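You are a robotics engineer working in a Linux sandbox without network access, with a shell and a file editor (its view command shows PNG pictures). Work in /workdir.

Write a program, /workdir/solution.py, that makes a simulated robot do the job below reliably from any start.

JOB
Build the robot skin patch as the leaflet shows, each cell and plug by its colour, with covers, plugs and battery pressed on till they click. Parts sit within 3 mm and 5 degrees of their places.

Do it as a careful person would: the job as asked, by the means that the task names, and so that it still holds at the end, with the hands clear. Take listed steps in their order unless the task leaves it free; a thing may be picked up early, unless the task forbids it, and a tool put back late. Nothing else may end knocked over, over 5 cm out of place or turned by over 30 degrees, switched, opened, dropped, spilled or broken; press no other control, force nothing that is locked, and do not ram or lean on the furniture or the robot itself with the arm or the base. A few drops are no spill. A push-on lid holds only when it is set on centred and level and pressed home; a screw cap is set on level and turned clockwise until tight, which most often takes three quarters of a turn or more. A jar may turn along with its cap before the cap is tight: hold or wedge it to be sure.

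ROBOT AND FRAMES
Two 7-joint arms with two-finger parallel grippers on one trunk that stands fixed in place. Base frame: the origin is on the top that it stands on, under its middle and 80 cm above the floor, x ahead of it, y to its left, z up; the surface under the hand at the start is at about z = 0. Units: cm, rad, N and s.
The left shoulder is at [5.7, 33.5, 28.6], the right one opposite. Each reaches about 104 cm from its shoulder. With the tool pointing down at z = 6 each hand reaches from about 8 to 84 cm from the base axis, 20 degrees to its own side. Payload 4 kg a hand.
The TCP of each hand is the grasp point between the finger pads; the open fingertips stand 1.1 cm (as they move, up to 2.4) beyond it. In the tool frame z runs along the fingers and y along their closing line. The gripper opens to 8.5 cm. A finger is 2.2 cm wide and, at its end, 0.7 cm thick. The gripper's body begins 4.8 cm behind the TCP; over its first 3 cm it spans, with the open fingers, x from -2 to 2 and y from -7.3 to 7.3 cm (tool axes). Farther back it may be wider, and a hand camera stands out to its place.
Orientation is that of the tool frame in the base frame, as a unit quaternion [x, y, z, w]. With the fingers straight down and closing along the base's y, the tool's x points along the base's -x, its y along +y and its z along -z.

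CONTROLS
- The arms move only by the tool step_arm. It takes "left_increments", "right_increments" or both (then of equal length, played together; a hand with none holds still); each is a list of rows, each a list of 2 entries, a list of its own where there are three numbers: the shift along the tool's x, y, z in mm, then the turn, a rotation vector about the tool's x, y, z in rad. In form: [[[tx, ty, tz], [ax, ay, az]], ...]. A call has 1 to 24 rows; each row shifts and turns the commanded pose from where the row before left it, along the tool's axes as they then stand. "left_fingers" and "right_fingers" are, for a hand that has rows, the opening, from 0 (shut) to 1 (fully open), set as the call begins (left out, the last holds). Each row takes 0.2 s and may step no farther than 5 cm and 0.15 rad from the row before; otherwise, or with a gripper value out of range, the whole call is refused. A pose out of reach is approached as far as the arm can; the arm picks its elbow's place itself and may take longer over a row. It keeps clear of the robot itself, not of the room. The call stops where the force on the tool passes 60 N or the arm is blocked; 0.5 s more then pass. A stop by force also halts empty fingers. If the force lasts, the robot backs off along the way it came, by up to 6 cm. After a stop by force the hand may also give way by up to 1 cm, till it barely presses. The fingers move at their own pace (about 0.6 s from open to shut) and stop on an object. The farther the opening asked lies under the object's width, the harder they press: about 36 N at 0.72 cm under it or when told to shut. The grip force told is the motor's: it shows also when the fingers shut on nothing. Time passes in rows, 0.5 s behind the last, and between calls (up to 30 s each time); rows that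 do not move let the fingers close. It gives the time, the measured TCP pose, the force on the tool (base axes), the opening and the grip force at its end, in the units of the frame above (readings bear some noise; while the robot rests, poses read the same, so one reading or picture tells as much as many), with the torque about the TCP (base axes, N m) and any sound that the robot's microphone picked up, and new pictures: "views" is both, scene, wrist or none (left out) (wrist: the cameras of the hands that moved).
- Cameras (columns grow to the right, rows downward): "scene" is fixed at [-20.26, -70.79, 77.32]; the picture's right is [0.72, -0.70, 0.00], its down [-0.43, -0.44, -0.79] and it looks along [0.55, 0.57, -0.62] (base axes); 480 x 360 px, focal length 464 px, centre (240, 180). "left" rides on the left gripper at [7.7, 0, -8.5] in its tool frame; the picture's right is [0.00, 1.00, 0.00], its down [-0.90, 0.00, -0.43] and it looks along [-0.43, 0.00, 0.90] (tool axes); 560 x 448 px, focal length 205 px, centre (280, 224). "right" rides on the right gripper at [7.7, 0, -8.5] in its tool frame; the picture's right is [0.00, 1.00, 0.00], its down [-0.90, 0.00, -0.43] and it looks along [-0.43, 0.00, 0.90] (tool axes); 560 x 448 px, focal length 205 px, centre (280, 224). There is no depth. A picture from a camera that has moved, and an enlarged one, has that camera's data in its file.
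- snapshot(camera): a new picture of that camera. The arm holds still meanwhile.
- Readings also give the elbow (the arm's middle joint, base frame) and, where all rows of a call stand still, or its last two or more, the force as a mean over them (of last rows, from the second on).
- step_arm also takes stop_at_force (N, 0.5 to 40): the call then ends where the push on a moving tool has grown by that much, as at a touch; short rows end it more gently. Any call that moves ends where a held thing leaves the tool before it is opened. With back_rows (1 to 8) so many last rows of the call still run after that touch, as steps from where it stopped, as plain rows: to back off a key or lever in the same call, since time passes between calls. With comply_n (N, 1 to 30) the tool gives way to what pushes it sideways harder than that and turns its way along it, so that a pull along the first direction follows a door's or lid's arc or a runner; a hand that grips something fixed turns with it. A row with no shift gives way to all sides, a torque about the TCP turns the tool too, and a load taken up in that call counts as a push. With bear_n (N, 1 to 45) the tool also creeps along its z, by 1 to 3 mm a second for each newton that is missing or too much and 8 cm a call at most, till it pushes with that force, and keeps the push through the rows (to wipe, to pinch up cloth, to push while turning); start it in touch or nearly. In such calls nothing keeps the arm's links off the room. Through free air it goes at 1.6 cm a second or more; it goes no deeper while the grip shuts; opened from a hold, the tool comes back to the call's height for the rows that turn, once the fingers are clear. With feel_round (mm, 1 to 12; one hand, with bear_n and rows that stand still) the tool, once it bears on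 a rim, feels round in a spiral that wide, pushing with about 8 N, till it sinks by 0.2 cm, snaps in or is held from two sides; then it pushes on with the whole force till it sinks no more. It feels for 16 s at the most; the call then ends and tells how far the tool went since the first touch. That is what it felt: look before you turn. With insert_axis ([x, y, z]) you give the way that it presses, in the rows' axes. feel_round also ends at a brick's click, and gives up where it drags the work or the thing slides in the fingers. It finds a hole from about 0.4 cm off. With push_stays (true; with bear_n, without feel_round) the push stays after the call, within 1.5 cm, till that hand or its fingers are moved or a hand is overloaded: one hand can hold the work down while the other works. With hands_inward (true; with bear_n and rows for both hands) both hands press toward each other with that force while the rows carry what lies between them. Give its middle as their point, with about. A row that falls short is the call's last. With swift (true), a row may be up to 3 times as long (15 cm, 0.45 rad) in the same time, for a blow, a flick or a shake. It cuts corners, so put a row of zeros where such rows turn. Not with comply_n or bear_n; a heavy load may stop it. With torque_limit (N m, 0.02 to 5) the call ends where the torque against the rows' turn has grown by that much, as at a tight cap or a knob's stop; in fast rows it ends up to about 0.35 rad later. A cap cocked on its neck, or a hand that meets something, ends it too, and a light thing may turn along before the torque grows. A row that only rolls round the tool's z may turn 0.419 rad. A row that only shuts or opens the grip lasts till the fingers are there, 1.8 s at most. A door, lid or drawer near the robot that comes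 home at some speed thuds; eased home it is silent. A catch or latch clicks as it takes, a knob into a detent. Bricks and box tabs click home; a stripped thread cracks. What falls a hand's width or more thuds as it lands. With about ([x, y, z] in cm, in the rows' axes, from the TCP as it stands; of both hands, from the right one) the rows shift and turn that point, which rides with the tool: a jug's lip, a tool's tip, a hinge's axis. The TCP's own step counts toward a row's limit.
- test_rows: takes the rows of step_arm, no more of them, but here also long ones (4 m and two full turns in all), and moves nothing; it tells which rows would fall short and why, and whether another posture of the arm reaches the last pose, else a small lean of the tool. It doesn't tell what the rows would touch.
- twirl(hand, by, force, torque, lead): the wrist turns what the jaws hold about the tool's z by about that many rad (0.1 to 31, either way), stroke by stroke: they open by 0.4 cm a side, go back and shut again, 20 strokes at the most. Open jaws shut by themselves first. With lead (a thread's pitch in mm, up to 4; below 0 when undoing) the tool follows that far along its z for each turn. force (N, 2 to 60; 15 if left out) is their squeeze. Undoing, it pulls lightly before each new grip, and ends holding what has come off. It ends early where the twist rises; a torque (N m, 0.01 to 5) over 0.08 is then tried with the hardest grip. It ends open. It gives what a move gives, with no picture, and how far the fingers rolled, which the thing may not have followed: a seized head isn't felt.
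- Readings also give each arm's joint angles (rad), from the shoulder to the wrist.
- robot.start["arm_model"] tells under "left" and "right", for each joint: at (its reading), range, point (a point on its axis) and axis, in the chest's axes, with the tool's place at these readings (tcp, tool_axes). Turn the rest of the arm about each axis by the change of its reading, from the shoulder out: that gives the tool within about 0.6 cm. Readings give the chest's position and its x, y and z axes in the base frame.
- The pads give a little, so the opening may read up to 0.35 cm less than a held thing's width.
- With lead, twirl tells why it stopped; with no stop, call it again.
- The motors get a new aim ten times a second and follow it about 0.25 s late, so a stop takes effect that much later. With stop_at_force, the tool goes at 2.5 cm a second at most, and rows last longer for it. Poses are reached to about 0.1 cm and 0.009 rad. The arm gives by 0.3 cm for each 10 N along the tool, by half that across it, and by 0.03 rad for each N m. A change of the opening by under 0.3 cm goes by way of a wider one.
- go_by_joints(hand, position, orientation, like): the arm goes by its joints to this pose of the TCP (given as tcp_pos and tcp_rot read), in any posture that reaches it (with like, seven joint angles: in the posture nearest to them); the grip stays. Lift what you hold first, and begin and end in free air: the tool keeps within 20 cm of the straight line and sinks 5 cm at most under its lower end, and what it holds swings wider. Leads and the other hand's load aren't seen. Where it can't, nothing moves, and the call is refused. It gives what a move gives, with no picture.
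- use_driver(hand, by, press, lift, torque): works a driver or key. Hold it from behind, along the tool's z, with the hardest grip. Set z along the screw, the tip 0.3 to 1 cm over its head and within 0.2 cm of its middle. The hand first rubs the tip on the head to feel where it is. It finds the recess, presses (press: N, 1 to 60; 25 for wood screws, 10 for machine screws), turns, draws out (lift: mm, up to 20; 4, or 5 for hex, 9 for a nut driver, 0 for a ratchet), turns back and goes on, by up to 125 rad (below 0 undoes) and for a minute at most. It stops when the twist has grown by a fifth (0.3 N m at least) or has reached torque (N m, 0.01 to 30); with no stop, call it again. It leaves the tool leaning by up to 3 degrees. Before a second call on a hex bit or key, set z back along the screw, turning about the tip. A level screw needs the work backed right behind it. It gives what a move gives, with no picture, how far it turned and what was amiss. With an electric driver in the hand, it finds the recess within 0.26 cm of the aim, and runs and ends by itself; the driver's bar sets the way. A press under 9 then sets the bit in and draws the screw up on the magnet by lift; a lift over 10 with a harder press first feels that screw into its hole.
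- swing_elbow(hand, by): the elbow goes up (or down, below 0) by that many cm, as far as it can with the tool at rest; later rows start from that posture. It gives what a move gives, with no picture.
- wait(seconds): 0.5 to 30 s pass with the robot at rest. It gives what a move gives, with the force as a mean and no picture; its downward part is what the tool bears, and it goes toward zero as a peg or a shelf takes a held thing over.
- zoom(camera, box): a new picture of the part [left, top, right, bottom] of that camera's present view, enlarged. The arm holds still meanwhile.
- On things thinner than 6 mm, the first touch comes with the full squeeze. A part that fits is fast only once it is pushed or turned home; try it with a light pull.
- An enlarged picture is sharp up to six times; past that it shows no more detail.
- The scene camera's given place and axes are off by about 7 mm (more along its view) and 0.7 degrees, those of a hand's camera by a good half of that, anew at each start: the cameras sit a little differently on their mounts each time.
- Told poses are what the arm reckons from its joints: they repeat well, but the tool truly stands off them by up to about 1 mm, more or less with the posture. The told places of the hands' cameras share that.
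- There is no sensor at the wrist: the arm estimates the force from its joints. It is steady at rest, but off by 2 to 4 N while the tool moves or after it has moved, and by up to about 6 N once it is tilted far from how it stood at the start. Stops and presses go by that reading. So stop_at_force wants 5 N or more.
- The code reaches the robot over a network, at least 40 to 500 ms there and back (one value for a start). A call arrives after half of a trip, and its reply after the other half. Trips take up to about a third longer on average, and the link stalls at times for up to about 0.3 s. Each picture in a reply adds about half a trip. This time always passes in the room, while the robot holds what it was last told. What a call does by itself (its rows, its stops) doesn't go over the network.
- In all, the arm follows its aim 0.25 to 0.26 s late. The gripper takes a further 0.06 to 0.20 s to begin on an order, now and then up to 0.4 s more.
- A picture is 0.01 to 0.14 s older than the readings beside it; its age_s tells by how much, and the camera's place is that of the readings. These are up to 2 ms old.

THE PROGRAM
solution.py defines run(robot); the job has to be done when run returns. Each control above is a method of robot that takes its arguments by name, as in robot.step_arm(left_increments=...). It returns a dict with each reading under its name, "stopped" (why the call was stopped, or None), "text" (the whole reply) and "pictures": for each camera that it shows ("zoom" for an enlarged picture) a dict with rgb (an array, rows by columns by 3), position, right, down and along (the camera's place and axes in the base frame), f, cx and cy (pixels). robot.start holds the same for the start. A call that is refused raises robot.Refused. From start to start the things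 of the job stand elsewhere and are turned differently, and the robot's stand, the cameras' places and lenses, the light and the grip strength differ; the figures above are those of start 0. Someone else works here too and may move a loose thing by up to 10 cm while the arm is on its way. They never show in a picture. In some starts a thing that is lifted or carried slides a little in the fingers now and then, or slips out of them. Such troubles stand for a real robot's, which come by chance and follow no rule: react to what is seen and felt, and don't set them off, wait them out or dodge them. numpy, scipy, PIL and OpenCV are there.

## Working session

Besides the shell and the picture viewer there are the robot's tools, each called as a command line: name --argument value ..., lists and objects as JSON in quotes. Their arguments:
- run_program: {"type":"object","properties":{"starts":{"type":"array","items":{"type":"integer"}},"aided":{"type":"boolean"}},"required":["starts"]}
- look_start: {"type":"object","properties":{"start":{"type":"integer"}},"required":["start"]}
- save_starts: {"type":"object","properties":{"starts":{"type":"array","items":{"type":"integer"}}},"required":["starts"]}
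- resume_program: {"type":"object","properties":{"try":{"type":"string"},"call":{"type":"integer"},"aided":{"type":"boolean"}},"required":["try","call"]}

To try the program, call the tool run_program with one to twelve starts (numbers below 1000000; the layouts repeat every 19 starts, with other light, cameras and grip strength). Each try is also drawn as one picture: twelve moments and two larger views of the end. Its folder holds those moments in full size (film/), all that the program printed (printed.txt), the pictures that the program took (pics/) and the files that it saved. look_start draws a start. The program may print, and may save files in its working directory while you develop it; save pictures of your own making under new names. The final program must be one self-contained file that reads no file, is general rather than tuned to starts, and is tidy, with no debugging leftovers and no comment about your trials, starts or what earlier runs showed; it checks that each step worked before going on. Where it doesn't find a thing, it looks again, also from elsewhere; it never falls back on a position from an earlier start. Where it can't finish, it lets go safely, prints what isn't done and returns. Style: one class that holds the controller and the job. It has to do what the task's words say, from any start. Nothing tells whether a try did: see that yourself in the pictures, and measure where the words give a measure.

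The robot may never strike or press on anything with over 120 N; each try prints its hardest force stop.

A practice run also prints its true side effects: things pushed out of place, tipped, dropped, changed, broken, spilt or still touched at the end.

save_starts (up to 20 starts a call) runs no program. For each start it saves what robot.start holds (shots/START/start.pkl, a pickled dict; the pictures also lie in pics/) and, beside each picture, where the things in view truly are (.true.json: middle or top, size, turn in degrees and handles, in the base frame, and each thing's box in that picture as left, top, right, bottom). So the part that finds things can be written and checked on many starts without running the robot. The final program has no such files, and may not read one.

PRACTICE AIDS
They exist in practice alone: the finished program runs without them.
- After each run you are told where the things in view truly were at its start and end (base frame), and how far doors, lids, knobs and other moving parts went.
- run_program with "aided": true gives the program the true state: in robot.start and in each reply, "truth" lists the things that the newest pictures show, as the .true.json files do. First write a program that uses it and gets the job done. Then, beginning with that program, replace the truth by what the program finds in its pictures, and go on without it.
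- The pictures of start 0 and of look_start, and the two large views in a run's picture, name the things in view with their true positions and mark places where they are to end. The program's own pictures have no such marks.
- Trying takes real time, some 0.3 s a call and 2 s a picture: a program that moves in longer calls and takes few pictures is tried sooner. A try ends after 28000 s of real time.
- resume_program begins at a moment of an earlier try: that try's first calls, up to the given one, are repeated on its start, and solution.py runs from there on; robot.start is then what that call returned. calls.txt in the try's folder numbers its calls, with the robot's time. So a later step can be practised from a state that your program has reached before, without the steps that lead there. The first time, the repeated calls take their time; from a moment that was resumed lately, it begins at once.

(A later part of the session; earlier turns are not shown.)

```bash
cd /workdir && cat src/e_plan.py src/f_ctrl.py
```

```text
# ---------------------------------------------------------------- the arms

SIDES = {"left": 1, "right": -1}
SHOULDERS = {hand: np.array([6.0, 33.0 * side, 28.58]) for hand, side in SIDES.items()}
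UPPER_ARM, FOREARM, WRIST = 42.08, 31.43, 30.95
FULL_OPENING, PICK_PLAY, PLACE_PLAY = 8.5, 0.9, 0.5


def fingertip(width):
    """How far the fingertips stand beyond the TCP at this opening."""
    return np.sqrt(5.75 ** 2 - (width / 2 - 0.565) ** 2) - 3.3


def hand_boxes(width):
    """The x, y and z ranges of the boxes that enclose the fingers, and of those for the rest of the hand."""
    h, t = width / 2, fingertip(width)
    finger = [((-1.1, 1.1), (h, h + 0.65), (t - 3.75, t)), ((-0.75, 0.75), (h + 0.65, h + 1.25), (t - 3.75, t - 0.7)),
              ((-1.45, 1.45), (h, h + 1.9), (t - 5.8, t - 3.75))]
    link = [((-1.45, 1.45), (h + 1.9, h + 3.3), (t - 5.8, t - 4.3)), ((-2, 2), (1, 6.3 + width / 8), (-9.3, t - 5.8))]
    body = [((-3.75, 3.75), (-3.75, 3.75), (-26, -9.8)), ((-4.8, 4.8), (-4.8, 4.8), (-36, -26)), ((-5.5, -3), (-1.6, 1.6), (-12.2, -8.2)),
            ((3.7, 10), (-1.4, 1.4), (-12.6, -8.2)), ((3, 8.1), (-4.6, 4.6), (-17.3, -13.2))]
    both = lambda boxes: boxes + [(x, (-y[1], -y[0]), z) for x, y, z in boxes]
    return both(finger), both(link) + body


def box_points(boxes, spacing):
    """Points on the faces of the boxes."""
    points = []
    for box in boxes:
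        grid = np.stack(np.meshgrid(*[np.linspace(a, b, int((b - a) / spacing) + 2) for a, b in box]), -1).reshape(-1, 3)
        points.append(grid[np.isclose(grid[:, :, None], np.array(box)).any((1, 2))])
    return np.vstack(points)


@lru_cache(maxsize=None)
def hand_points(width):
    fingers, rest = hand_boxes(width)
    return box_points(fingers, 0.4), box_points(rest, 1.3)


@lru_cache(maxsize=None)
def hand_solids(width):
    """The parts of the hand that its own camera sees."""
    fingers, rest = hand_boxes(width)
    outline = lambda x, y: np.array([[x[0], y[0]], [x[1], y[0]], [x[1], y[1]], [x[0], y[1]]])
    return [solid((outline(x, y), z[0]), (outline(x, y), z[1]), spacing=9) for x, y, z in fingers + rest[:4]]


def posture(hand, T):
    """The joint angles, with the elbow straight over the reach, that put the tool at T (which may be a stack of poses)."""
    wrist = T[..., :3, 3] - WRIST * T[..., :3, 2] - SHOULDERS[hand]
    reach = np.linalg.norm(wrist, axis=-1)
    elbow = np.arccos(np.clip((reach ** 2 - UPPER_ARM ** 2 - FOREARM ** 2) / (2 * UPPER_ARM * FOREARM), -1, 1))
    azimuth = np.arctan2(wrist[..., 1], wrist[..., 0])
    shoulder = np.arccos(wrist[..., 2] / reach) - np.arctan2(FOREARM * np.sin(elbow), UPPER_ARM + FOREARM * np.cos(elbow))
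    forearm = Rotation.from_euler("ZY", np.c_[np.ravel(azimuth), np.ravel(shoulder + elbow)]).as_matrix()
    R = forearm.reshape(T.shape[:-2] + (3, 3)).swapaxes(-1, -2) @ T[..., :3, :3] * [-1, -1, 1]
    sign = np.where(R[..., 0, 2] < 0, -1, 1)
    yaw, bend = np.arctan2(sign * R[..., 1, 2], sign * R[..., 0, 2]), sign * np.arccos(np.clip(R[..., 2, 2], -1, 1))
    roll = np.arctan2(sign * R[..., 2, 1], -sign * R[..., 2, 0])
    side = SIDES[hand]
    return np.stack([-side * azimuth, shoulder, 0 * elbow, elbow, side * yaw, bend, side * roll], -1)


def strain(hand, T):
    """How awkward the tool pose is for the arm: 0 at ease, infinite out of reach."""
    azimuth, _, _, elbow, yaw, bend, roll = np.moveaxis(posture(hand, T), -1, 0)
    twist = np.maximum(np.abs(yaw + roll), np.abs(roll))
    tilt = np.arccos(np.clip(-T[..., 2, 2], -1, 1))
    cost = (np.clip((elbow - 2.3) / 0.2, 0, None) ** 2 + np.clip(1.3 - elbow, 0, None) + (twist / 2.7) ** 4
            + np.clip(1 - bend / 0.3, 0, 1) + np.clip(np.abs(bend) - 1.5, 0, None) + 0.8 * tilt ** 2)
    wrist = T[..., :3, 3] - WRIST * T[..., :3, 2]
    room = np.minimum(np.linalg.norm(wrist[..., :2] - SHOULDERS[hand][:2] * [1, -1], axis=-1) - 19, np.linalg.norm(wrist[..., :2], axis=-1) - 14)
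    cost += np.clip(1 - room / 4, 0, None)
    reached = (room > 0) & (elbow < 2.49) & (elbow > 0.5) & (np.abs(bend) < 1.92) & (twist < 2.8) & (tilt < 1.25) & (np.abs(azimuth) < 2.3)
    return np.where(reached, cost, np.inf)


def stance(hand, xyz, slant, twist):
    """The tool at xyz, its wrist slanted out from over it, turned by twist from having the camera on the far side."""
    back = np.r_[slant, np.sqrt(1 - np.dot(slant, slant))]
    wrist = xyz + WRIST * back - SHOULDERS[hand]
    return pose(xyz) @ swing(UP, back) @ tool_down((0, 0, 0), np.arctan2(wrist[1], wrist[0]) + twist)


def parked(hand):
    return stance(hand, np.array([26.0, 54.0 * SIDES[hand], 26.0]), np.zeros(2), 0)


def route(hand, A, B):
    """Poses from A to B that keep the wrist within its turning range and far enough from the shoulder."""
    ends = []
    for T in (A, B):
        rest = inv(stance(hand, T[:3, 3], -T[:2, 2], 0)) @ T
        ends.append(np.r_[T[:3, 3], -T[:2, 2], -np.arctan2(rest[1, 0], rest[0, 0])])
    change = ends[1] - ends[0]
    count = int(np.ceil(max(np.linalg.norm(change[:3]) / 3.2, np.linalg.norm(change[3:]) / 0.11, 1)))
    poses = []
    for k in range(1, count):
        state = ends[0] + change * k / count
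        xyz, slant = state[:3], state[3:5]
        wrist = xyz + WRIST * np.r_[slant, np.sqrt(1 - slant @ slant)] - SHOULDERS[hand]
        lacking = np.sqrt(max(26.0 ** 2 - wrist[2] ** 2, 0)) - np.linalg.norm(wrist[:2])
        poses.append(stance(hand, xyz + max(lacking, 0) * unit(wrist * [1, 1, 0]), slant, state[5]))
    return [A] + poses + [B]


# ---------------------------------------------------------------- room and grasps

MAP_CORNER, MAP_SIZE, MAP_CELL = np.array([-15.0, -90.0]), np.array([900, 1800]), 0.1
MARGINS = ((0.1, 0.08), (0.3, 0.14), (0.6, 0.2), (1.2, 0.25))
PLATE = rectangle(25.0, 19.0)
POSTS = [ngon(5.0, 24) + spot for spot in ([6, 33], [6, -33], [0, 0])] + [rectangle(6, 20)]


def make_relief(slabs, parts, far, posts=True):
    """A height map of (outline, height) slabs and parts, also grown by each margin; beyond x = far lies unknown clutter."""
    slabs = list(slabs) + [(outline, 50.0) for outline in POSTS if posts]
    for part in parts:
        slabs += [(corners[:, :2], corners[:, 2].max()) for corners in (apply(part.pose, s.corners) for s in part.kind.model.solids)]
    heights = np.zeros(MAP_SIZE, np.float32)
    for outline, height in sorted(slabs, key=lambda slab: slab[1]):
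        cells = np.round(((outline - MAP_CORNER) / MAP_CELL)[:, ::-1] * 16).astype(np.int32)
        cv2.fillConvexPoly(heights, cv2.convexHull(cells), float(height), shift=4)
    disc = lambda radius: cv2.getStructuringElement(cv2.MORPH_ELLIPSE, (2 * round(radius / MAP_CELL) + 1,) * 2)
    return Record(heights=heights, far=far, grown=np.stack([cv2.dilate(heights, disc(wide)) + high for wide, high in MARGINS], -1))


def map_cells(points):
    cells = np.clip(np.round((points[..., :2] - MAP_CORNER) / MAP_CELL).astype(int), 0, MAP_SIZE - 1)
    return cells[..., 0], cells[..., 1]


def headroom(relief, points):
    """The least height of the points over the map, for each of the margins."""
    return (points[:, 2:] - relief.grown[map_cells(points)]).min(0)


def overhang(relief, points):
    """How far the points reach into the clutter behind the work, which leans away from it."""
    return max((points[:, 0] - 0.55 * points[:, 2]).max() - relief.far, 0)


def crowding(relief, T, width):
    """How near the hand at T comes to anything: 0 well clear, infinite in touch."""
    fingers, rest = hand_points(round(width, 1))
    cost = (np.inf, 2.0, 0.5, 0.1, 0.0)[(headroom(relief, apply(T, fingers)) > 0).sum()]
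    if cost < np.inf:
        rest = apply(T, rest)
        cost += (np.inf, np.inf, np.inf, 0.5, 0.0)[(headroom(relief, rest) > 0).sum()] + (overhang(relief, rest) / 2) ** 2
    return cost


def way_out(T):
    """The most upward direction along which a part can slide between the pads of the tool at T."""
    return unit(UP - T[2, 1] * T[:3, 1])


def grip_table(kind):
    """Ways to hold a part, as tool poses in its frame by grip and by turn of the part, with each grip's width and weakness."""
    (low, high), rows = kind.band, []
    for rank, (width, heading, half) in enumerate(kind.holds):
        xs, zs = np.meshgrid(np.linspace(-half, half, 1 + int(half / 0.05)), np.linspace(low, high, 18))
        face, tip = np.c_[xs.ravel(), 0 * xs.ravel(), zs.ravel()], fingertip(width)
        scale = (high - low) * (half / 0.9 if half else 1) / len(face)
        alongs = (0, -1.5, 1.5, -3, 3) if half > 4 else (0,)
        for pitch, depth, side, along in product(np.arange(-19, 21) * np.pi / 20, np.arange(-0.6, 0.75, 0.1), (0, -0.35, 0.35, -0.7, 0.7), alongs):
            G = tool_down(kind.middle + [along, 0, 0], 0, pitch) @ pose([side, 0, depth - tip])
            x, _, z = apply(inv(G), face).T
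            weights = np.clip(np.minimum(1.1 - np.abs(x), tip - z) / 0.4, 0, 1)
            if weights.sum() * scale > 0.22:
                off_middle = abs(np.average(face[:, 0], weights=weights)) / max(half / 2, 1) + 0.3 * abs(side)
                weakness = 0.5 / min(weights.sum() * scale, 1.1) + off_middle + 3 * rank
                rows += [(spin(heading + k * np.pi) @ G, width, weakness) for k in range(2 if kind.order == 1 else 1)]
    grips, widths, weakness = map(np.array, zip(*rows))
    turns = np.array([spin(2 * np.pi * k / kind.order) for k in range(kind.order)])
    return Record(grips=turns @ grips[:, None], widths=widths, weakness=weakness)


def plan_move(kind, table, start, goals, relief, ready, failed):
    """The easiest way for a hand, if possible the ready one, to take a part at start and hold it at one of the goals; or None."""
    def effort(hand, T, rows):
        tools, width = T @ table.grips[rows], table.widths[rows, None]
        lowest = tools[..., 2, 3] + fingertip(width) * tools[..., 2, 2] - 1.1 * np.abs(tools[..., 2, 0]) - width / 2 * np.abs(tools[..., 2, 1])
        usable = (lowest > apply(T, kind.corners)[:, 2].min() + 0.1) & (tools[..., 2, 2] < -0.3)
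        costs = np.full(usable.shape, np.inf)
        costs[usable] = strain(hand, tools[usable]) if usable.any() else 0
        return costs

    def cheapest(costs, tool_at, width, limit):
        choice = None
        for index in np.argsort(costs):
            if costs[index] >= limit:
                break
            cost = costs[index] + crowding(relief, tool_at(index), width)
            if cost < limit:
                limit, choice = cost, index
        return choice, limit

    best, least = None, 16.0
    for hand in sorted(SIDES, key=lambda hand: hand != ready):
        picking = effort(hand, start, slice(None)) + 1.5 * (hand != ready)
        for T in (inv(start) @ T for other, T in failed if other == hand):
            near = np.linalg.norm(table.grips[..., :3, 3] - T[:3, 3], axis=-1) < 2
            picking += 3 * near * ((table.grips[..., :3, :3] * T[:3, :3]).sum((-1, -2)) > 2.85)
        rows = np.flatnonzero(picking.min(1) < least)
        placing = np.hstack([effort(hand, goal, rows) for goal in goals])
        bounds = table.weakness[rows] + picking[rows].min(1) + placing.min(1)
        for k in np.argsort(bounds):
            if bounds[k] >= least:
                break
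            grips, width, weakness = table.grips[rows[k]], table.widths[rows[k]], table.weakness[rows[k]]
            pick_at, place_at = lambda i: start @ grips[i], lambda i: goals[i // kind.order] @ grips[i % kind.order]
            first, spent = cheapest(weakness + picking[rows[k]], pick_at, width + PICK_PLAY, least - placing[k].min())
            if first is None:
                continue
            second, spent = cheapest(spent + placing[k], place_at, width + PLACE_PLAY, least)
            if second is not None:
                least = spent
                best = Record(hand=hand, pick=pick_at(first), place=place_at(second), goal=goals[second // kind.order], width=width, cost=spent)
    return best


def aligned(load, goal, near):
    """The tool pose closest to near that has the held part at goal, or at a turn of it that looks the same."""
    kind, T = load.kind, inv(goal) @ near @ load.pose
    T = swing(T[:3, 2], UP) @ T
    angle, step = np.arctan2(T[1, 0], T[0, 0]), 2 * np.pi / kind.order
    return goal @ spin(angle if kind.order > 6 else step * round(angle / step)) @ inv(load.pose)


def best_aligned(hand, load, goal, near, relief):
    """As aligned, but another of the turns where the arm or the fingers have no room; None if none has."""
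    kind, first = load.kind, aligned(load, goal, near)
    options = [goal @ spin(2 * np.pi * k / kind.order) @ inv(goal) @ first for k in range(kind.order)]
    costs = [strain(hand, T) + crowding(relief, shifted(T, 0.35 * UP), load.width + 0.2) + 3 * (k > 0) for k, T in enumerate(options)]
    return options[np.argmin(costs)] if min(costs) < 20 else None


def viewpoints(hand, point, distance, relief):
    """Two tool poses, side by side, from which the hand's camera sees the point."""
    outward = unit((point - SHOULDERS[hand])[:2])
    pairs = [[stance(hand, point, slant * outward, twist) @ pose([-ahead, side, -distance]) for side in (-0.4 * distance, 0.4 * distance)]
             for ahead, slant, twist in product((2, 6), (0, 0.3, 0.55), (0, 0.8, -0.8, 1.6, -1.6))]
    return min(pairs, key=lambda pair: sum(strain(hand, T) + 3 * crowding(relief, T, FULL_OPENING) for T in pair))


def free_spots(kind, relief, around):
    """Up to three spots on the mats near the given place with room for the part and, where it can be had, for the fingers."""
    reach, spots = np.linalg.norm(kind.corners - kind.middle, axis=1).max(), []
    tight, wide = (np.vstack([ngon(r, 30) for r in np.arange(0, radius, 0.4)]) for radius in (reach + 0.8, reach + 3))
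    rise = lambda spot, disc: relief.heights[map_cells(spot + disc)] - MAT
    grid = [spot for spot in map(np.array, product(np.arange(18, 42, 1.5), np.arange(-57, 58, 1.5))) if np.abs(rise(spot, tight)).max() < 0.01]
    for spot in sorted(grid, key=lambda spot: np.linalg.norm(spot - around) + 25 * (rise(spot, wide).max() > 0.01)):
        if len(spots) < 3 and all(np.linalg.norm(spot - other[:2]) > 7 for other in spots):
            spots.append(np.r_[spot, MAT])
    return spots


# ---------------------------------------------------------------- the robot

WIDE_VIEW = [105, 0, 455, 280]
STILL = [[0, 0, 0], [0, 0, 0]]
HOVER, TOUCH, TRIES = 5.0, 7, 12


class SkinPatchBuilder:
    """Drives the two arms, one at a time, and builds the skin patch."""

    def __init__(self, robot):
        self.robot = robot
        self.now = robot.start
        self.hand = None        # the working hand; the other stands aside
        self.aim = None         # its commanded pose
        self.load = None        # the part that it holds, posed in the tool's frame
        self.mounts = {hand: inv(self.tool(hand)) @ camera_pose(robot.start["pictures"][hand]) for hand in SIDES}
        self.whites = {}
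        self.carriers = {}      # the carrier's pose as each hand sees it
        self.carrier_lost = False
        self.steps = []
        self.loose = []
        self.mats = []
        self.clicks = 0         # catches heard to take, less those heard to let go
        self.grip_tables = {}
        self.failed = []        # hand and tool pose of each pick that went wrong

    # ------------------------------------------------------------ controller

    def call(self, control, **arguments):
        reply = getattr(self.robot, control)(**arguments)
        for line in reply["text"].splitlines():
            if line.startswith("heard"):
                self.clicks += line.count("snap") - line.count("pop")
        if "left_tcp_pos" in reply:
            self.now = reply
        return reply

    def tool(self, hand=None):
        hand = hand or self.hand
        return pose(self.now[hand + "_tcp_pos"], Rotation.from_quat(self.now[hand + "_tcp_rot"]).as_rotvec())

    def width(self):
        return self.now[self.hand + "_grip_width"]

    def holds(self):
        return self.load is not None and abs(self.width() - self.load.width) < 0.35

    def step(self, rows, **options):
        return self.call("step_arm", **{self.hand + "_increments": rows}, **options)

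    def set_fingers(self, width):
        self.step([STILL], **{self.hand + "_fingers": min(width / FULL_OPENING, 1.0)})

    def follow(self, poses, stride=4.0, **options):
        """Moves the tool through the poses and tells whether it got there."""
        path = [self.aim]
        for B in poses:
            A, (distance, angle) = path[-1], gap(path[-1], B)
            count = int(np.ceil(max(distance / stride, angle / 0.145) - 1e-3))
            path += [between(A, B, (k + 1) / count) for k in range(count)]
        for first in range(0, len(path) - 1, 23):
            leg = path[first:first + 24]
            steps = [inv(A) @ B for A, B in zip(leg, leg[1:])]
            reply = self.step([[(10 * s[:3, 3]).tolist(), turn_of(s).tolist()] for s in steps] + [STILL], **options)
            distance, angle = gap(self.tool(), leg[-1])
            self.aim = between(leg[-1], self.tool(), 1.0 if reply["stopped"] or distance > 0.16 or angle > 0.02 else 0.25)
            if reply["stopped"] or distance > 1.0 or angle > 0.06:
                return False
        return True

    def rearrange(self, T):
        """Goes to T by the joints, into the posture with the elbow up."""
        try:
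            self.call("go_by_joints", hand=self.hand, position=T[:3, 3].tolist(), like=posture(self.hand, T).tolist(),
                      orientation=Rotation.from_matrix(T[:3, :3]).as_quat().tolist())
        except self.robot.Refused:
            return False
        self.aim = self.tool()
        return gap(self.aim, T)[0] < 1.0

    def travel(self, goal):
        """Goes up as far as the way asks, across and down to goal. Tells whether it got there, with its load if it has one."""
        relief = self.relief(posts=False)
        points = np.vstack([*hand_points(round(self.width(), 1))] + ([apply(self.load.pose, self.load.kind.corners)] if self.load else []))
        poses = route(self.hand, self.aim, goal)
        needs = np.array([T[2, 3] + max(4.3 - P[:, 2].min(), 0.8 - headroom(relief, P)[-1]) for T, P in ((T, apply(T, points)) for T in poses)])
        raised = lambda T, z: shifted(T, UP * max(z - T[2, 3], 0))
        poses = [raised(T, (needs - 1.5 * np.clip(np.abs(np.arange(len(needs)) - k) - 1, 0, None)).max()) for k, T in enumerate(poses)]
        poses[1:-1] = [shifted(T, [-overhang(relief, apply(T, points)), 0, 0]) for T in poses[1:-1]]
        arrived = self.follow(poses + [goal])
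        if self.load and not self.holds():
            return False
        elbow_out = abs(self.now[self.hand + "_joint angles"][2]) > 0.9
        if not arrived or (elbow_out and not self.load):
            high = max(needs.max() + 6, 14)
            self.follow([raised(self.aim, high)])
            arrived = (self.rearrange(raised(goal, high)) or arrived) and self.follow([goal])
        return arrived and (self.holds() or not self.load)

    def take_turn(self, hand):
        """Parks the working hand and makes this one work."""
        if hand != self.hand:
            if self.hand:
                self.travel(parked(self.hand))
            self.hand, self.aim = hand, self.tool(hand) if hand else None

    def unfold(self):
        for hand, side in SIDES.items():
            self.hand, self.aim = hand, self.tool(hand)
            self.follow([pose([34, 40 * side, 34], turn_of(self.aim))])
            self.rearrange(parked(hand))

    def picture(self, target=None, span=None):
        """An enlarged picture from the hand's camera: of span cm around the target, or else of all that the hand leaves free."""
        box, mount = WIDE_VIEW, self.mounts[self.hand]
        if target is not None:
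            camera = self.robot.start["pictures"][self.hand]
            full = np.array(camera["rgb"].shape[1::-1])
            q = apply(inv(self.tool() @ mount), target)
            size = full * np.clip(span * camera["f"] / q[2] / full[1], 1 / 6, 0.7)
            corner = np.clip([camera["cx"], camera["cy"]] + camera["f"] * q[:2] / q[2] - size / 2, 0, full - size)
            box = [*corner.tolist(), *(corner + size).tolist()]
        picture = self.call("zoom", camera=self.hand, box=box)["pictures"]["zoom"]
        white = self.whites.setdefault(self.hand, white_of(picture["rgb"]))
        return make_view(picture, self.tool() @ mount, [(self.tool(), hand_solids(round(self.width(), 1)))], white)

    def press(self, force, **options):
        """Presses straight down, starting in touch or nearly."""
        self.step([STILL] * 6, bear_n=force, insert_axis=(-self.tool()[2, :3]).tolist(), **options)

    def draw_back(self):
        """Draws the tool up. After a press the commanded pose lies too low, so the first row is a long one."""
        T = self.tool()
        self.step([[(rise * way_out(T) @ T[:3, :3]).tolist(), [0, 0, 0]] for rise in (13, 10, 10)] + [STILL])
        self.aim = self.tool()

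    def let_go(self, play):
        """Opens the fingers by this much past the load and draws them out."""
        self.set_fingers(self.load.width + play)
        self.load = None
        self.draw_back()
```

```bash
cd /workdir && cat src/g_job.py src/z_dev.py src/chaos.py mk.sh ev.sh
```

```text
    # ------------------------------------------------------------ what stands where

    def slots(self):
        return [slot for step in self.steps for slot in step]

    def open_step(self):
        """The first step of the leaflet that isn't done; empty when all are."""
        return next((step for step in self.steps if not all(slot.filled for slot in step)), [])

    def carrier(self):
        return self.carriers.get(self.hand, next(iter(self.carriers.values()), None))

    def placed(self, without=None):
        return [Record(kind=s.kind, pose=self.carrier() @ s.pose) for s in self.slots() if s.filled and s is not without]

    def assembly(self, without=None):
        """The model of the carrier with the parts that are on it."""
        models = [CARRIER] + [moved_shape(s.kind.model, s.pose) for s in self.slots() if s.filled and s is not without]
        return Record(solids=[s for model in models for s in model.solids], edges=np.vstack([model.edges for model in models]))

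    def relief(self, without=None, posts=True, loose=True):
        slabs = [(outline, MAT) for outline in self.mats]
        if self.carriers:
            slabs.append((apply(self.carrier(), at_height(PLATE, 0))[:, :2], WALLS))
        far = max([outline[:, 0].max() + 1.5 for outline, _ in slabs] + [middle_of(part)[0] + 2.5 for part in self.loose], default=40.0)
        return make_relief(slabs, self.placed() + [part for part in self.loose if loose and part is not without], far, posts)

    def take_in(self, views, focus=None):
        """Replaces what was known of the loose parts that are at the focus or in clear view with what the views show."""
        bare = self.relief(loose=False)
        in_view = lambda part: ((focus is not None and distance_to(part, focus) < 2)
                                or len(witnesses(views, middle_of(part), part.kind.radius + 0.7, 0)) > 1)
        expected, self.loose = list(filter(in_view, self.loose)), [part for part in self.loose if not in_view(part)]
        discs = list(product(CELL_COLOURS, SEATS)) + list(product(("yellow", "orange"), (HUB_POCKET, BATTERY_POCKET)))
        marks = [(colour, self.carrier() @ pose([*spot, 0]), [rod(1.1, 0, 0.01)]) for colour, spot in discs]
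        ground = lambda spot: min(bare.heights[map_cells(spot)], 3.3)
        self.loose += find_parts(views, self.loose + self.placed(), expected, [slot.kind for slot in self.open_step()], marks, ground)

    def overview(self, x, y):
        self.travel(tool_down([x, y, 24], 0))
        if self.width() < FULL_OPENING - 0.5:
            self.set_fingers(FULL_OPENING)
        return self.picture()

    def find_carrier(self, hand):
        """Looks for the carrier from one place after another, and by it finds how the hand's camera sits."""
        self.take_turn(hand)
        known = [self.carrier()[:2, 3]] if self.carriers else []
        for x, y in known + [(28, 0), (28, -12), (28, 12), (38, 0), (24, -22), (24, 22)]:
            model, views = self.assembly(), []
            carrier = sight_carrier(self.overview(x, y), model)
            if carrier is None:
                continue
            for twist in (2.0, 0.0, -2.0):
                self.travel(stance(hand, carrier[:3, 3] + 16 * UP, np.zeros(2), twist))
                views.append(self.picture())
            sightings = [sight_carrier(view, model, [carrier]) for view in views]
            if all(T is not None and gap(T, carrier)[1] < 0.15 for T in sightings):
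                correction, self.carriers[hand] = calibrate(views, sightings)
                self.mounts[hand] = self.mounts[hand] @ correction
                self.steps = self.steps or leaflet_steps(seat_colours(views, carrier))
                return True
        return False

    def survey(self, hand, x, first):
        """Takes pictures along the hand's side of the table and notes the mats and parts."""
        self.take_turn(hand)
        views = [self.overview(x, y * SIDES[hand]) for y in first + 14 * np.arange(5)]
        own = lambda outline: outline[:, 1].mean() * SIDES[hand] > 0
        self.mats = [outline for outline in self.mats if not own(outline)] + list(filter(own, find_mats(views)))
        self.take_in(views)

    def lacking(self, slots):
        """Whether fewer loose parts are known than these slots still need."""
        needed = [slot.kind for slot in slots if not slot.filled]
        return any(sum(part.kind is kind for part in self.loose) < sum(other is kind for other in needed) for kind in needed)

    def search(self, slots):
        """Surveys the table from other places till the parts for these slots are found."""
        for x, first in ((28, -4), (22, 7), (35, 3)):
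            for hand in sorted(SIDES, key=lambda hand: hand != self.hand):
                if self.lacking(slots):
                    self.survey(hand, x, first)

    def views_of(self, point, distance, span):
        """Two pictures of span cm around the point, taken with the nearer hand."""
        self.take_turn(self.hand if abs(point[1]) < 12 else "left" if point[1] > 0 else "right")
        views = []
        for T in viewpoints(self.hand, point, distance, self.relief()):
            self.travel(T)
            views.append(self.picture(point, span))
        return views

    def look_around(self, point):
        self.take_in(self.views_of(np.array([*point[:2], 1.5]), 20, 34), point)

    def choose(self, slot):
        """A loose part for the slot, measured from close by; None where it isn't there any more."""
        self.search([slot])
        choices = lambda: [part for part in self.loose if part.kind is slot.kind]
        trouble = lambda part: sum(distance_to(part, T[:3, 3]) < 3 for _, T in self.failed)
        if not choices():
            return None
        spot = middle_of(min(choices(), key=lambda part: (trouble(part), part.score < 0.42, distance_to(part, self.carrier()[:3, 3]))))
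        self.take_in(self.views_of(spot, 9, 2 * slot.kind.radius + 11), spot)
        part = min(choices(), key=lambda part: distance_to(part, spot), default=None)
        if part is None or distance_to(part, spot) > 2.5:
            self.look_around(spot)
            return None
        return part

    def measure_slot(self, view, slot, blockers):
        """The slot's pose as the picture shows it; None where the carrier isn't in its place."""
        level = leeway([0.3, 0.3, 0.04], [0.002, 0.002, 0.01])
        carrier, score = fit([view], self.assembly(slot), self.carrier(), 0.35, level, blockers + bodies(self.loose))
        if score < 0.25:
            return None
        if slot.kind in PLUGS.values():
            pocket = pose([*HUB_POCKET, 0])
            plugs = bodies([part for part in self.placed(slot) if part.kind is not HUB])
            carrier = fit([view], HUB.model, carrier @ pocket, 0.2, level, blockers + plugs)[0] @ inv(pocket)
        return carrier @ slot.pose

    def looks_seated(self, view, slot):
        """Whether the picture shows the part level and at home in the slot."""
        model = slot.kind.model
        goal = self.measure_slot(view, slot, [(self.carrier() @ slot.pose, model.solids)])
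        if goal is None:
            return False
        T, score = fit([view], model, goal, 0.4, leeway(0.2, 0.04), bodies(self.placed(slot)))
        return score > 0.25 and gap(T, goal)[0] < 0.3 and T[2, 2] > np.cos(0.1)

    def slot_picture(self, slot):
        return self.picture((self.carrier() @ slot.pose)[:3, 3], 20)

    # ------------------------------------------------------------ moving one part

    def plan(self, kind, start, goals, relief):
        if kind.name not in self.grip_tables:
            self.grip_tables[kind.name] = grip_table(kind)
        return plan_move(kind, self.grip_tables[kind.name], start, goals, relief, self.hand, self.failed) if goals else None

    def next_move(self, part, goal):
        """The move that takes the part to goal; failing that, one that sets it down more upright, or else handier for such a move."""
        kind, relief = part.kind, self.relief(without=part)
        spots = free_spots(kind, relief, np.array([30.0, np.clip(middle_of(part)[1], -30, 30)]))
        stopovers = lambda level, spot: [set_on(kind, turn, spot) for turn in rests(kind, level)]

        def advance(T):
            move = self.plan(kind, T, [goal], relief)
            for spot in spots if level_of(T) < (0 if kind in PLUGS.values() else 1) else ():
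                move = move or self.plan(kind, T, stopovers(level_of(T) + 1, spot), relief)
            return move

        move = advance(part.pose)
        for spot in spots:
            if move is None:
                onward = [(advance(T), T) for T in stopovers(level_of(part.pose), spot)]
                costs = [(later.cost, T) for later, T in onward if later]
                move = self.plan(kind, part.pose, [T for cost, T in costs if cost < min(c for c, _ in costs) + 2], relief)
        return move

    def pick(self, part, move):
        """Takes the part and lifts it a little, or else ends open and clear of it."""
        kind, held = part.kind, inv(move.pick) @ part.pose
        self.take_turn(move.hand)
        self.set_fingers(move.width + PICK_PLAY)
        if self.travel(shifted(move.pick, 4.5 * way_out(move.pick))):
            view = self.picture(middle_of(part), 2 * kind.radius + 5)
            others = bodies([other for other in self.loose + self.placed() if other is not part])
            T, score = fit([view], kind.model, part.pose, 0.5, leeway([0.3, 0.3, 0.05], [0.01, 0.01, 0.03]), others)
            if score < 0.5 * part.score:
                self.follow([shifted(move.pick, 7 * way_out(move.pick))])
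                self.look_around(middle_of(part))
                return False
            grip = T @ inv(held)
            self.follow([shifted(grip, 4.0 * way_out(grip))])
            self.load = Record(kind=kind, pose=held, width=move.width)
            if self.follow([grip], stride=0.5, stop_at_force=TOUCH):
                self.set_fingers(0)
            if self.holds() and self.follow([shifted(grip, 2.0 * way_out(grip))], stride=1.0) and self.holds():
                self.loose = [other for other in self.loose if other is not part]
                return True
            self.let_go(PICK_PLAY + 0.3)
        self.failed.append((move.hand, move.pick))
        return False

    def measure_grip(self):
        """Finds where the load now sits between the fingers."""
        kind, held = self.load.kind, self.load.pose
        view = self.picture(apply(self.tool() @ held, kind.middle), 2 * kind.radius + 4.5)
        tool = self.tool()
        between_pads = leeway([0.6, 0.1, 0.6], [0.03, 0.3, 0.03], tool)
        T, score = fit([view], kind.model, tool @ held, 0.4, between_pads)
        if score < 0.47:
            pivot = pose(apply(held, kind.middle))
            slid = [tool @ pose([x, 0, z]) @ pivot @ lean(angle) @ inv(pivot) @ held
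                    for x, z, angle in product((-0.6, 0, 0.6), (0, 0.7), (-0.5, -0.25, 0, 0.25, 0.5))]
            T, score = max([(T, score)] + [fit([view], kind.model, S, 0.5, between_pads) for S in slid], key=lambda f: f[1])
        self.load.pose = inv(tool) @ T

    def carry(self, goal, near):
        """Brings the load over goal. Gives the tool pose, much like near, that has it at goal; None if that can't be had."""
        for _ in range(3):
            near = best_aligned(self.hand, self.load, goal, near, self.relief())
            if near is None or not self.travel(shifted(near, HOVER * UP)):
                return None
            self.measure_grip()
            if np.all(np.array(gap(aligned(self.load, goal, near), near)) < [0.25, 0.06]):
                break
        return near

    def seat(self, home):
        """Lowers the load to home and presses it in. Tells whether it clicked or went down far enough to be let go."""
        clicks, kind = self.clicks, self.load.kind
        height = lambda: self.tool()[2, 3] - home[2, 3]
        self.follow([shifted(home, 0.1 * UP)], stride=0.25, stop_at_force=TOUCH)
        for force, options in ((14 if kind.clicks else 10, {}), (19, {}), (14, {"feel_round": 3})):
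            if not self.holds():
                return False
            self.press(force, **options)
            if self.clicks > clicks if kind.clicks else height() < 0.2:
                return True
        return kind.clicks and height() < 0.35

    def insert(self, slot, home):
        """Puts the load into the slot and tells whether it is in."""
        kind = slot.kind
        for _ in range(3):
            home = self.carry(self.carrier() @ slot.pose, home)
            if home is None:
                break
            goal = self.measure_slot(self.slot_picture(slot), slot, [(self.tool() @ self.load.pose, kind.model.solids)])
            if goal is None:
                self.carrier_lost = True
                break
            home = aligned(self.load, goal, home)
            self.follow([shifted(home, HOVER * UP), shifted(home, (kind.entry + 0.8) * UP)], stride=0.5, stop_at_force=2 * TOUCH)
            if not self.holds():
                break
            self.measure_grip()
            home = aligned(self.load, goal, home)
            self.follow([shifted(home, (kind.entry + 0.4) * UP)], stride=0.5)
            if self.seat(home):
                return True
            if not self.holds():
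                break
            self.draw_back()
        return False

    def set_down(self, goals, near):
        """Puts the load down at the first of these poses that the hand can serve, or else as it hangs."""
        kind = self.load.kind
        for goal in goals:
            if self.holds() and (home := self.carry(goal, near)) is not None:
                self.follow([shifted(aligned(self.load, goal, home), 3 * UP)])
                break
        else:
            if goals and self.holds():
                way = apply(goals[0], kind.middle) - apply(self.tool() @ self.load.pose, kind.middle)
                self.travel(shifted(self.tool(), way * [1, 1, 0]))
        if self.holds():
            corners = apply(self.tool() @ self.load.pose, kind.corners)
            fall = (corners[:, 2] - self.relief().heights[map_cells(corners)]).min()
            self.follow([shifted(self.aim, -(fall + 0.4) * UP)], stride=0.3, stop_at_force=5)
        part, slipped = Record(kind=kind, pose=self.tool() @ self.load.pose, score=0.5), not self.holds()
        self.let_go(PICK_PLAY)
        if slipped:
            self.look_around(middle_of(part))
        else:
            self.loose.append(part)

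    def put_aside(self, around):
        """Puts the load down on free ground near the given spot; if it has slipped out, looks where it fell."""
        kind, T = self.load.kind, self.tool() @ self.load.pose
        turns = sorted(rests(kind, level_of(T)), key=lambda turn: gap(turn, T)[1])
        self.set_down([set_on(kind, turn, spot) for spot in free_spots(kind, self.relief(), around) for turn in turns], self.tool())

    def press_home(self, slot):
        """Presses on a placed part with the shut fingers. Tells whether it clicked."""
        top = apply(self.carrier() @ slot.pose, [0, 0, slot.kind.corners[:, 2].max()])
        relief, clicks = self.relief(), self.clicks
        options = [(hand, stance(hand, top + UP * (fingertip(0) + 0.7), np.zeros(2), twist)) for hand in SIDES for twist in np.arange(-4, 5) * 0.5]
        hand, T = min(options, key=lambda o: strain(*o) + crowding(relief, o[1], 0) + 2 * (o[0] != self.hand))
        self.take_turn(hand)
        self.set_fingers(0)
        if self.travel(shifted(T, 2 * UP)):
            self.follow([shifted(T, -0.6 * UP)], stride=0.25, stop_at_force=TOUCH)
            self.press(20)
            self.draw_back()
        return self.clicks > clicks

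    def check_seated(self, slot):
        """Looks at the slot from just above; where its part isn't at home, the slot counts as empty again."""
        self.follow([shifted(self.aim, 4 * UP)])
        if not self.looks_seated(self.slot_picture(slot), slot):
            self.give_up(slot)

    def give_up(self, slot):
        """Counts the slot as empty again and looks where its part is."""
        slot.filled = False
        self.loose.append(Record(kind=slot.kind, pose=self.carrier() @ slot.pose, score=0.5))
        self.look_around(middle_of(self.loose[-1]))

    def fill(self, slot):
        """One go at finding a part for the slot, bringing it there and checking it."""
        part = self.choose(slot)
        if part is None:
            return
        goal = self.carrier() @ slot.pose
        move = self.next_move(part, goal)
        if move is None:
            self.failed.append((None, part.pose))
            return
        if not self.pick(part, move):
            return
        clicks = self.clicks
        if move.goal is not goal:
            self.set_down([move.goal], move.place)
        elif not self.insert(slot, move.place):
            self.put_aside(middle_of(part)[:2])
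        else:
            self.let_go(PLACE_PLAY)
            slot.filled = True
            if not slot.kind.clicks:
                self.check_seated(slot)
            elif self.clicks <= clicks and not self.press_home(slot):
                self.give_up(slot)

    # ------------------------------------------------------------ the job

    def check_catches(self):
        """Where a catch was heard to let go, presses on the placed parts till it has taken again."""
        caught = lambda: [slot for slot in self.slots() if slot.filled and slot.kind.clicks]
        for slot in caught():
            if self.clicks < len(caught()) and not self.press_home(slot):
                self.check_seated(slot)
        self.clicks = len(caught())

    def in_the_way(self, kind):
        """Whether a loose part of this kind lies on the carrier."""
        return any(part.kind is kind and np.all(np.abs(apply(inv(self.carrier()), middle_of(part))[:2]) < PLATE.max(0)) for part in self.loose)

    def review(self, step):
        """Looks the finished step's parts over once more, unless their clicks have told that they hold."""
        if not step[0].kind.clicks:
            views = self.views_of(np.mean([(self.carrier() @ slot.pose)[:3, 3] for slot in step], 0), 14, 24)
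            for slot in step:
                if not any(self.looks_seated(view, slot) for view in views):
                    self.give_up(slot)

    def build(self):
        self.unfold()
        for hand in ("right", "left"):
            if not self.find_carrier(hand):
                return
            self.survey(hand, 28, 0)
        self.search(self.slots())
        while step := self.open_step():
            slot = min((slot for slot in step if not slot.filled), key=lambda slot: (not self.in_the_way(slot.kind), slot.tries // 3))
            if slot.tries >= TRIES:
                return
            slot.tries += 1
            self.fill(slot)
            if self.carrier_lost:
                if not all(self.find_carrier(hand) for hand in SIDES):
                    return
                self.carrier_lost = False
                self.look_around(self.carrier()[:3, 3])
            self.check_catches()
            if all(slot.filled for slot in step):
                self.review(step)

    def finish(self):
        if self.load:
            self.put_aside(self.tool()[:2, 3])
        self.take_turn(None)
        undone = [slot.kind.name for slot in self.slots() if not slot.filled] if self.steps else ["everything (no carrier found)"]
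        print("Not done: " + ", ".join(undone) if undone else "The skin patch is built.")


def run(robot):
    builder = SkinPatchBuilder(robot)
    try:
        builder.build()
    except robot.Refused as refusal:
        print("Stopped by a refused call:", refusal)
    builder.finish()


# ======== development logging
import pickle, time, traceback
_f=open('log.txt','w'); _B=SkinPatchBuilder; _ctx=['']; _pics=[]; _T0=time.time()
def _r(x,n=2): return np.round(np.asarray(x,float),n).tolist()
def _p(T): return f"{_r(T[:3,3])} tilt {np.degrees(np.arccos(np.clip(abs(T[2,2]),0,1))):.1f} yaw {np.degrees(np.arctan2(T[1,0],T[0,0])):.1f}"
def _say(*a): print(*a,file=_f); _f.flush()
_n=[0]
def _wrap(name,fn):
    o=getattr(_B,name)
    def w(s,*a,**k): return fn(o,s,*a,**k)
    setattr(_B,name,w)
def _call(o,s,control,**a):
    if time.time()-_T0>3300: raise RuntimeError('dev time cap')
    r=o(s,control,**a); _n[0]+=1
    heard=[l for l in r['text'].splitlines() if l.startswith('heard')]
    if control=='zoom':
        _pics.append(dict(n=_n[0],ctx=_ctx[-1],hand=s.hand,pic=r['pictures']['zoom'],width=s.width(),tool=s.tool(),mount=s.mounts[s.hand],white=s.whites.get(s.hand)))
        _say(f"    c{_n[0]} zoom #{len(_pics)-1} {'R' if 'left_tcp_pos' in r else ''} {'HEARD '+str(heard) if heard else ''}"); return r
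    h=s.hand
    ex={k.replace('stop_at_force','sf').replace(h+'_',''):round(v,2) for k,v in a.items() if k in('bear_n','stop_at_force','feel_round',h+'_fingers')}
    why=(r['stopped'] or '').replace('the force on the tool changed by as much as was asked','touch').split(';')[0][:110]
    _say(f"    c{_n[0]} {h[0]} t{r['t']} {'J' if control!='step_arm' else len(a[h+'_increments'])} {r[h+'_tcp_pos']} F{r[h+'_contact_force']} w{r[h+'_grip_width']} {ex or ''} {('stop ' if 'touch' in why else 'STOP ')+why if why else ''} {heard or ''}")
    return r
_wrap('call',_call)
def _gen(name,show,pre=None):
    def fn(o,s,*a,**k):
        _ctx.append(name)
        if pre: _say(pre(s,*a))
        r=o(s,*a,**k); _ctx.pop()
        t=show(s,r,*a)
        if t: _say(t)
        return r
    _wrap(name,fn)
_fit=fit
def fit(views,model,T,*a,**k):
    r=_fit(views,model,T,*a,**k)
    if _ctx[-1] in('pick','measure_grip','measure_slot','looks_seated','find_carrier'):
        fs=_pics[-1].setdefault('fits',[])
        if len(fs)<3 or _ctx[-1]!='measure_grip' or r[1]>max(f[1] for f in fs):
            _say(f"  fit {_ctx[-1]} s{r[1]:.2f} d{_r(r[0][:3,3]-T[:3,3])} r{_r(np.degrees(turn_of(r[0]@inv(T))),1)}")
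        fs.append((r[0],r[1],next((k.name for k in KINDS if k.model is model),'assembly')))
    return r
_gen('fill',lambda s,r,slot:f"END {slot.kind.name} {slot.filled} try {slot.tries} cpu {time.process_time():.0f} real {time.time()-_T0:.0f}",lambda s,slot:f"== {slot.kind.name} {_r(slot.pose[:2,3],1)} c{_n[0]}")
def _take(o,s,views,focus=None):
    old=list(s.loose); _ctx.append('take_in'); o(s,views,focus); _ctx.pop()
    new=[p for p in s.loose if not any(p is q for q in old)]
    _pics[-1]['found']=[(p.kind.name,p.pose,p.score) for p in new]
    _pics[-1]['state']=dict(n=len(views),focus=focus,carrier=s.carrier(),mats=s.mats,slots=[(q.kind.name,q.pose,q.filled) for q in s.slots()],loose=[(p.kind.name,p.pose,p.score) for p in s.loose],old=[(p.kind.name,p.pose,p.score) for p in old])
    _say('  seen '+'; '.join(f"{p.kind.name} {_r(middle_of(p),1)} t{np.degrees(np.arccos(p.pose[2,2])):.0f} s{p.score:.2f}" for p in new))
_wrap('take_in',_take)
_gen('find_carrier',lambda s,r,h:f"CARRIER {h} {r} {_p(s.carriers[h]) if r else ''} mount {_r(s.mounts[h][:3,3])}")
_gen('next_move',lambda s,r,part,goal:('  plan ' if r and r.goal is goal else '  DETOUR ')+(f"{r.hand} {r.cost:.1f} w{r.width} pick {_p(r.pick)} place {_p(r.place)} level {level_of(part.pose)}>{level_of(r.goal)}" if r else 'NONE'))
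_gen('pick',lambda s,r,*a:None if r else '  PICK FAILED')
_gen('measure_grip',lambda s,r,*a:None); _gen('measure_slot',lambda s,r,*a:'  NO CARRIER' if r is None else None)
_gen('looks_seated',lambda s,r,*a:None if r else '  NOT SEATED')
_gen('seat',lambda s,r,home:f"  seat {'ok' if r else 'FAILED'} togo {_r(s.tool()[:3,3]-home[:3,3])} clicks {s.clicks}")
_gen('travel',lambda s,r,g:None if r else f'  TRAVEL FAILED {_p(g)} {_r(s.now[s.hand+"_joint angles"],1)}')
_gen('carry',lambda s,r,*a:'  CARRY NONE' if r is None else None)
_gen('press_home',lambda s,r,*a:f'  PRESS_HOME {r}'); _gen('set_down',lambda s,r,*a:'  SET_DOWN'); _gen('give_up',lambda s,r,slot:f'  GAVE UP {slot.kind.name}')
_gen('look_around',lambda s,r,p:f'  LOOKED AROUND {_r(p,1)}'); _gen('survey',lambda s,r,*a:f'SURVEYED {a}')
_run=run
def run(robot):
    try: _run(robot)
    except Exception as e: print('CRASH',repr(e)[:150]); _say('CRASH',traceback.format_exc())
    for p in _pics: p['pic']={**p['pic'],'rgb':cv2.imencode('.png',p['pic']['rgb'])[1]}
    pickle.dump(_pics,open('pics.pkl','wb'))

_rng=[None]; _P=0.22
def _chaos(o,s,poses,stride=4.0,**k):
    if _rng[0] is None: _rng[0]=np.random.default_rng(int(s.robot.start['pictures']['scene']['rgb'].sum()))
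    rng=_rng[0]
    if not(s.load and stride==4.0 and not k and len(poses)>6 and _ctx[-1]=='travel' and s.holds() and 'set_down' not in _ctx and rng.random()<_P*(1.8 if s.load.kind.order!=6 else 1)): return o(s,poses,stride,**k)
    n=int(rng.integers(2,len(poses)))
    if not o(s,poses[:n]): return False
    tilt=0 if rng.random()<.55 or s.load.kind is HUB else rng.uniform(.4,1.1)*rng.choice([-1,1]); A=s.aim
    if tilt:
        pts=np.vstack([*hand_points(round(s.width(),1)),apply(s.load.pose,s.load.kind.corners)]); relief=s.relief(posts=False)
        if not np.isfinite(strain(s.hand,A@lean(tilt))): tilt=-tilt
        if not np.isfinite(strain(s.hand,A@lean(tilt))): tilt=0
        Ts=[A@lean(tilt*j/8) for j in range(1,9)]
        o(s,[shifted(T,UP*max(0,1.2-headroom(relief,apply(T,pts))[-1])) for T in Ts])
    T=s.tool()@s.load.pose; _say(f"  CHAOS {s.load.kind.name} at {_r(apply(T,s.load.kind.middle),1)} tilt {np.degrees(np.arccos(T[2,2])):.0f} oncarrier {_r(apply(inv(s.carrier()),T[:3,3])[:2],1)}")
    s.set_fingers(s.load.width+1.5); o(s,[shifted(s.aim,3*UP),shifted(A,3*UP)]); s.set_fingers(0)
    return False
_wrap('follow',_chaos)
#!/bin/bash
cd /workdir; cat src/{a_geom,b_view,c_parts,d_find,e_plan,f_ctrl,g_job}.py > solution.py
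[ "$1" = final ] || cat src/z_dev.py >> solution.py
[ "$1" = chaos ] && cat src/chaos.py >> solution.py
python -c "import ast;ast.parse(open('solution.py').read())"; wc -l solution.py
#!/bin/bash
# events of a run
for d in /workdir/runs/$1*; do echo "#### $(basename $d): $(tail -1 $d/calls.txt) | $(grep ^END $d/log.txt | tail -1)"; awk '/^== /{h=$0} /CHAOS|CRASH|FAILED|NOT |DETOUR|PRESS|LOOKED|SET_|pop|NONE|GAVE|NO CARR|HEARD|thud|STOP|^SURV.*(-4|7|3)\)/{if(h){print h; h=""} print}' $d/log.txt | cut -c1-${2:-170}; done
```

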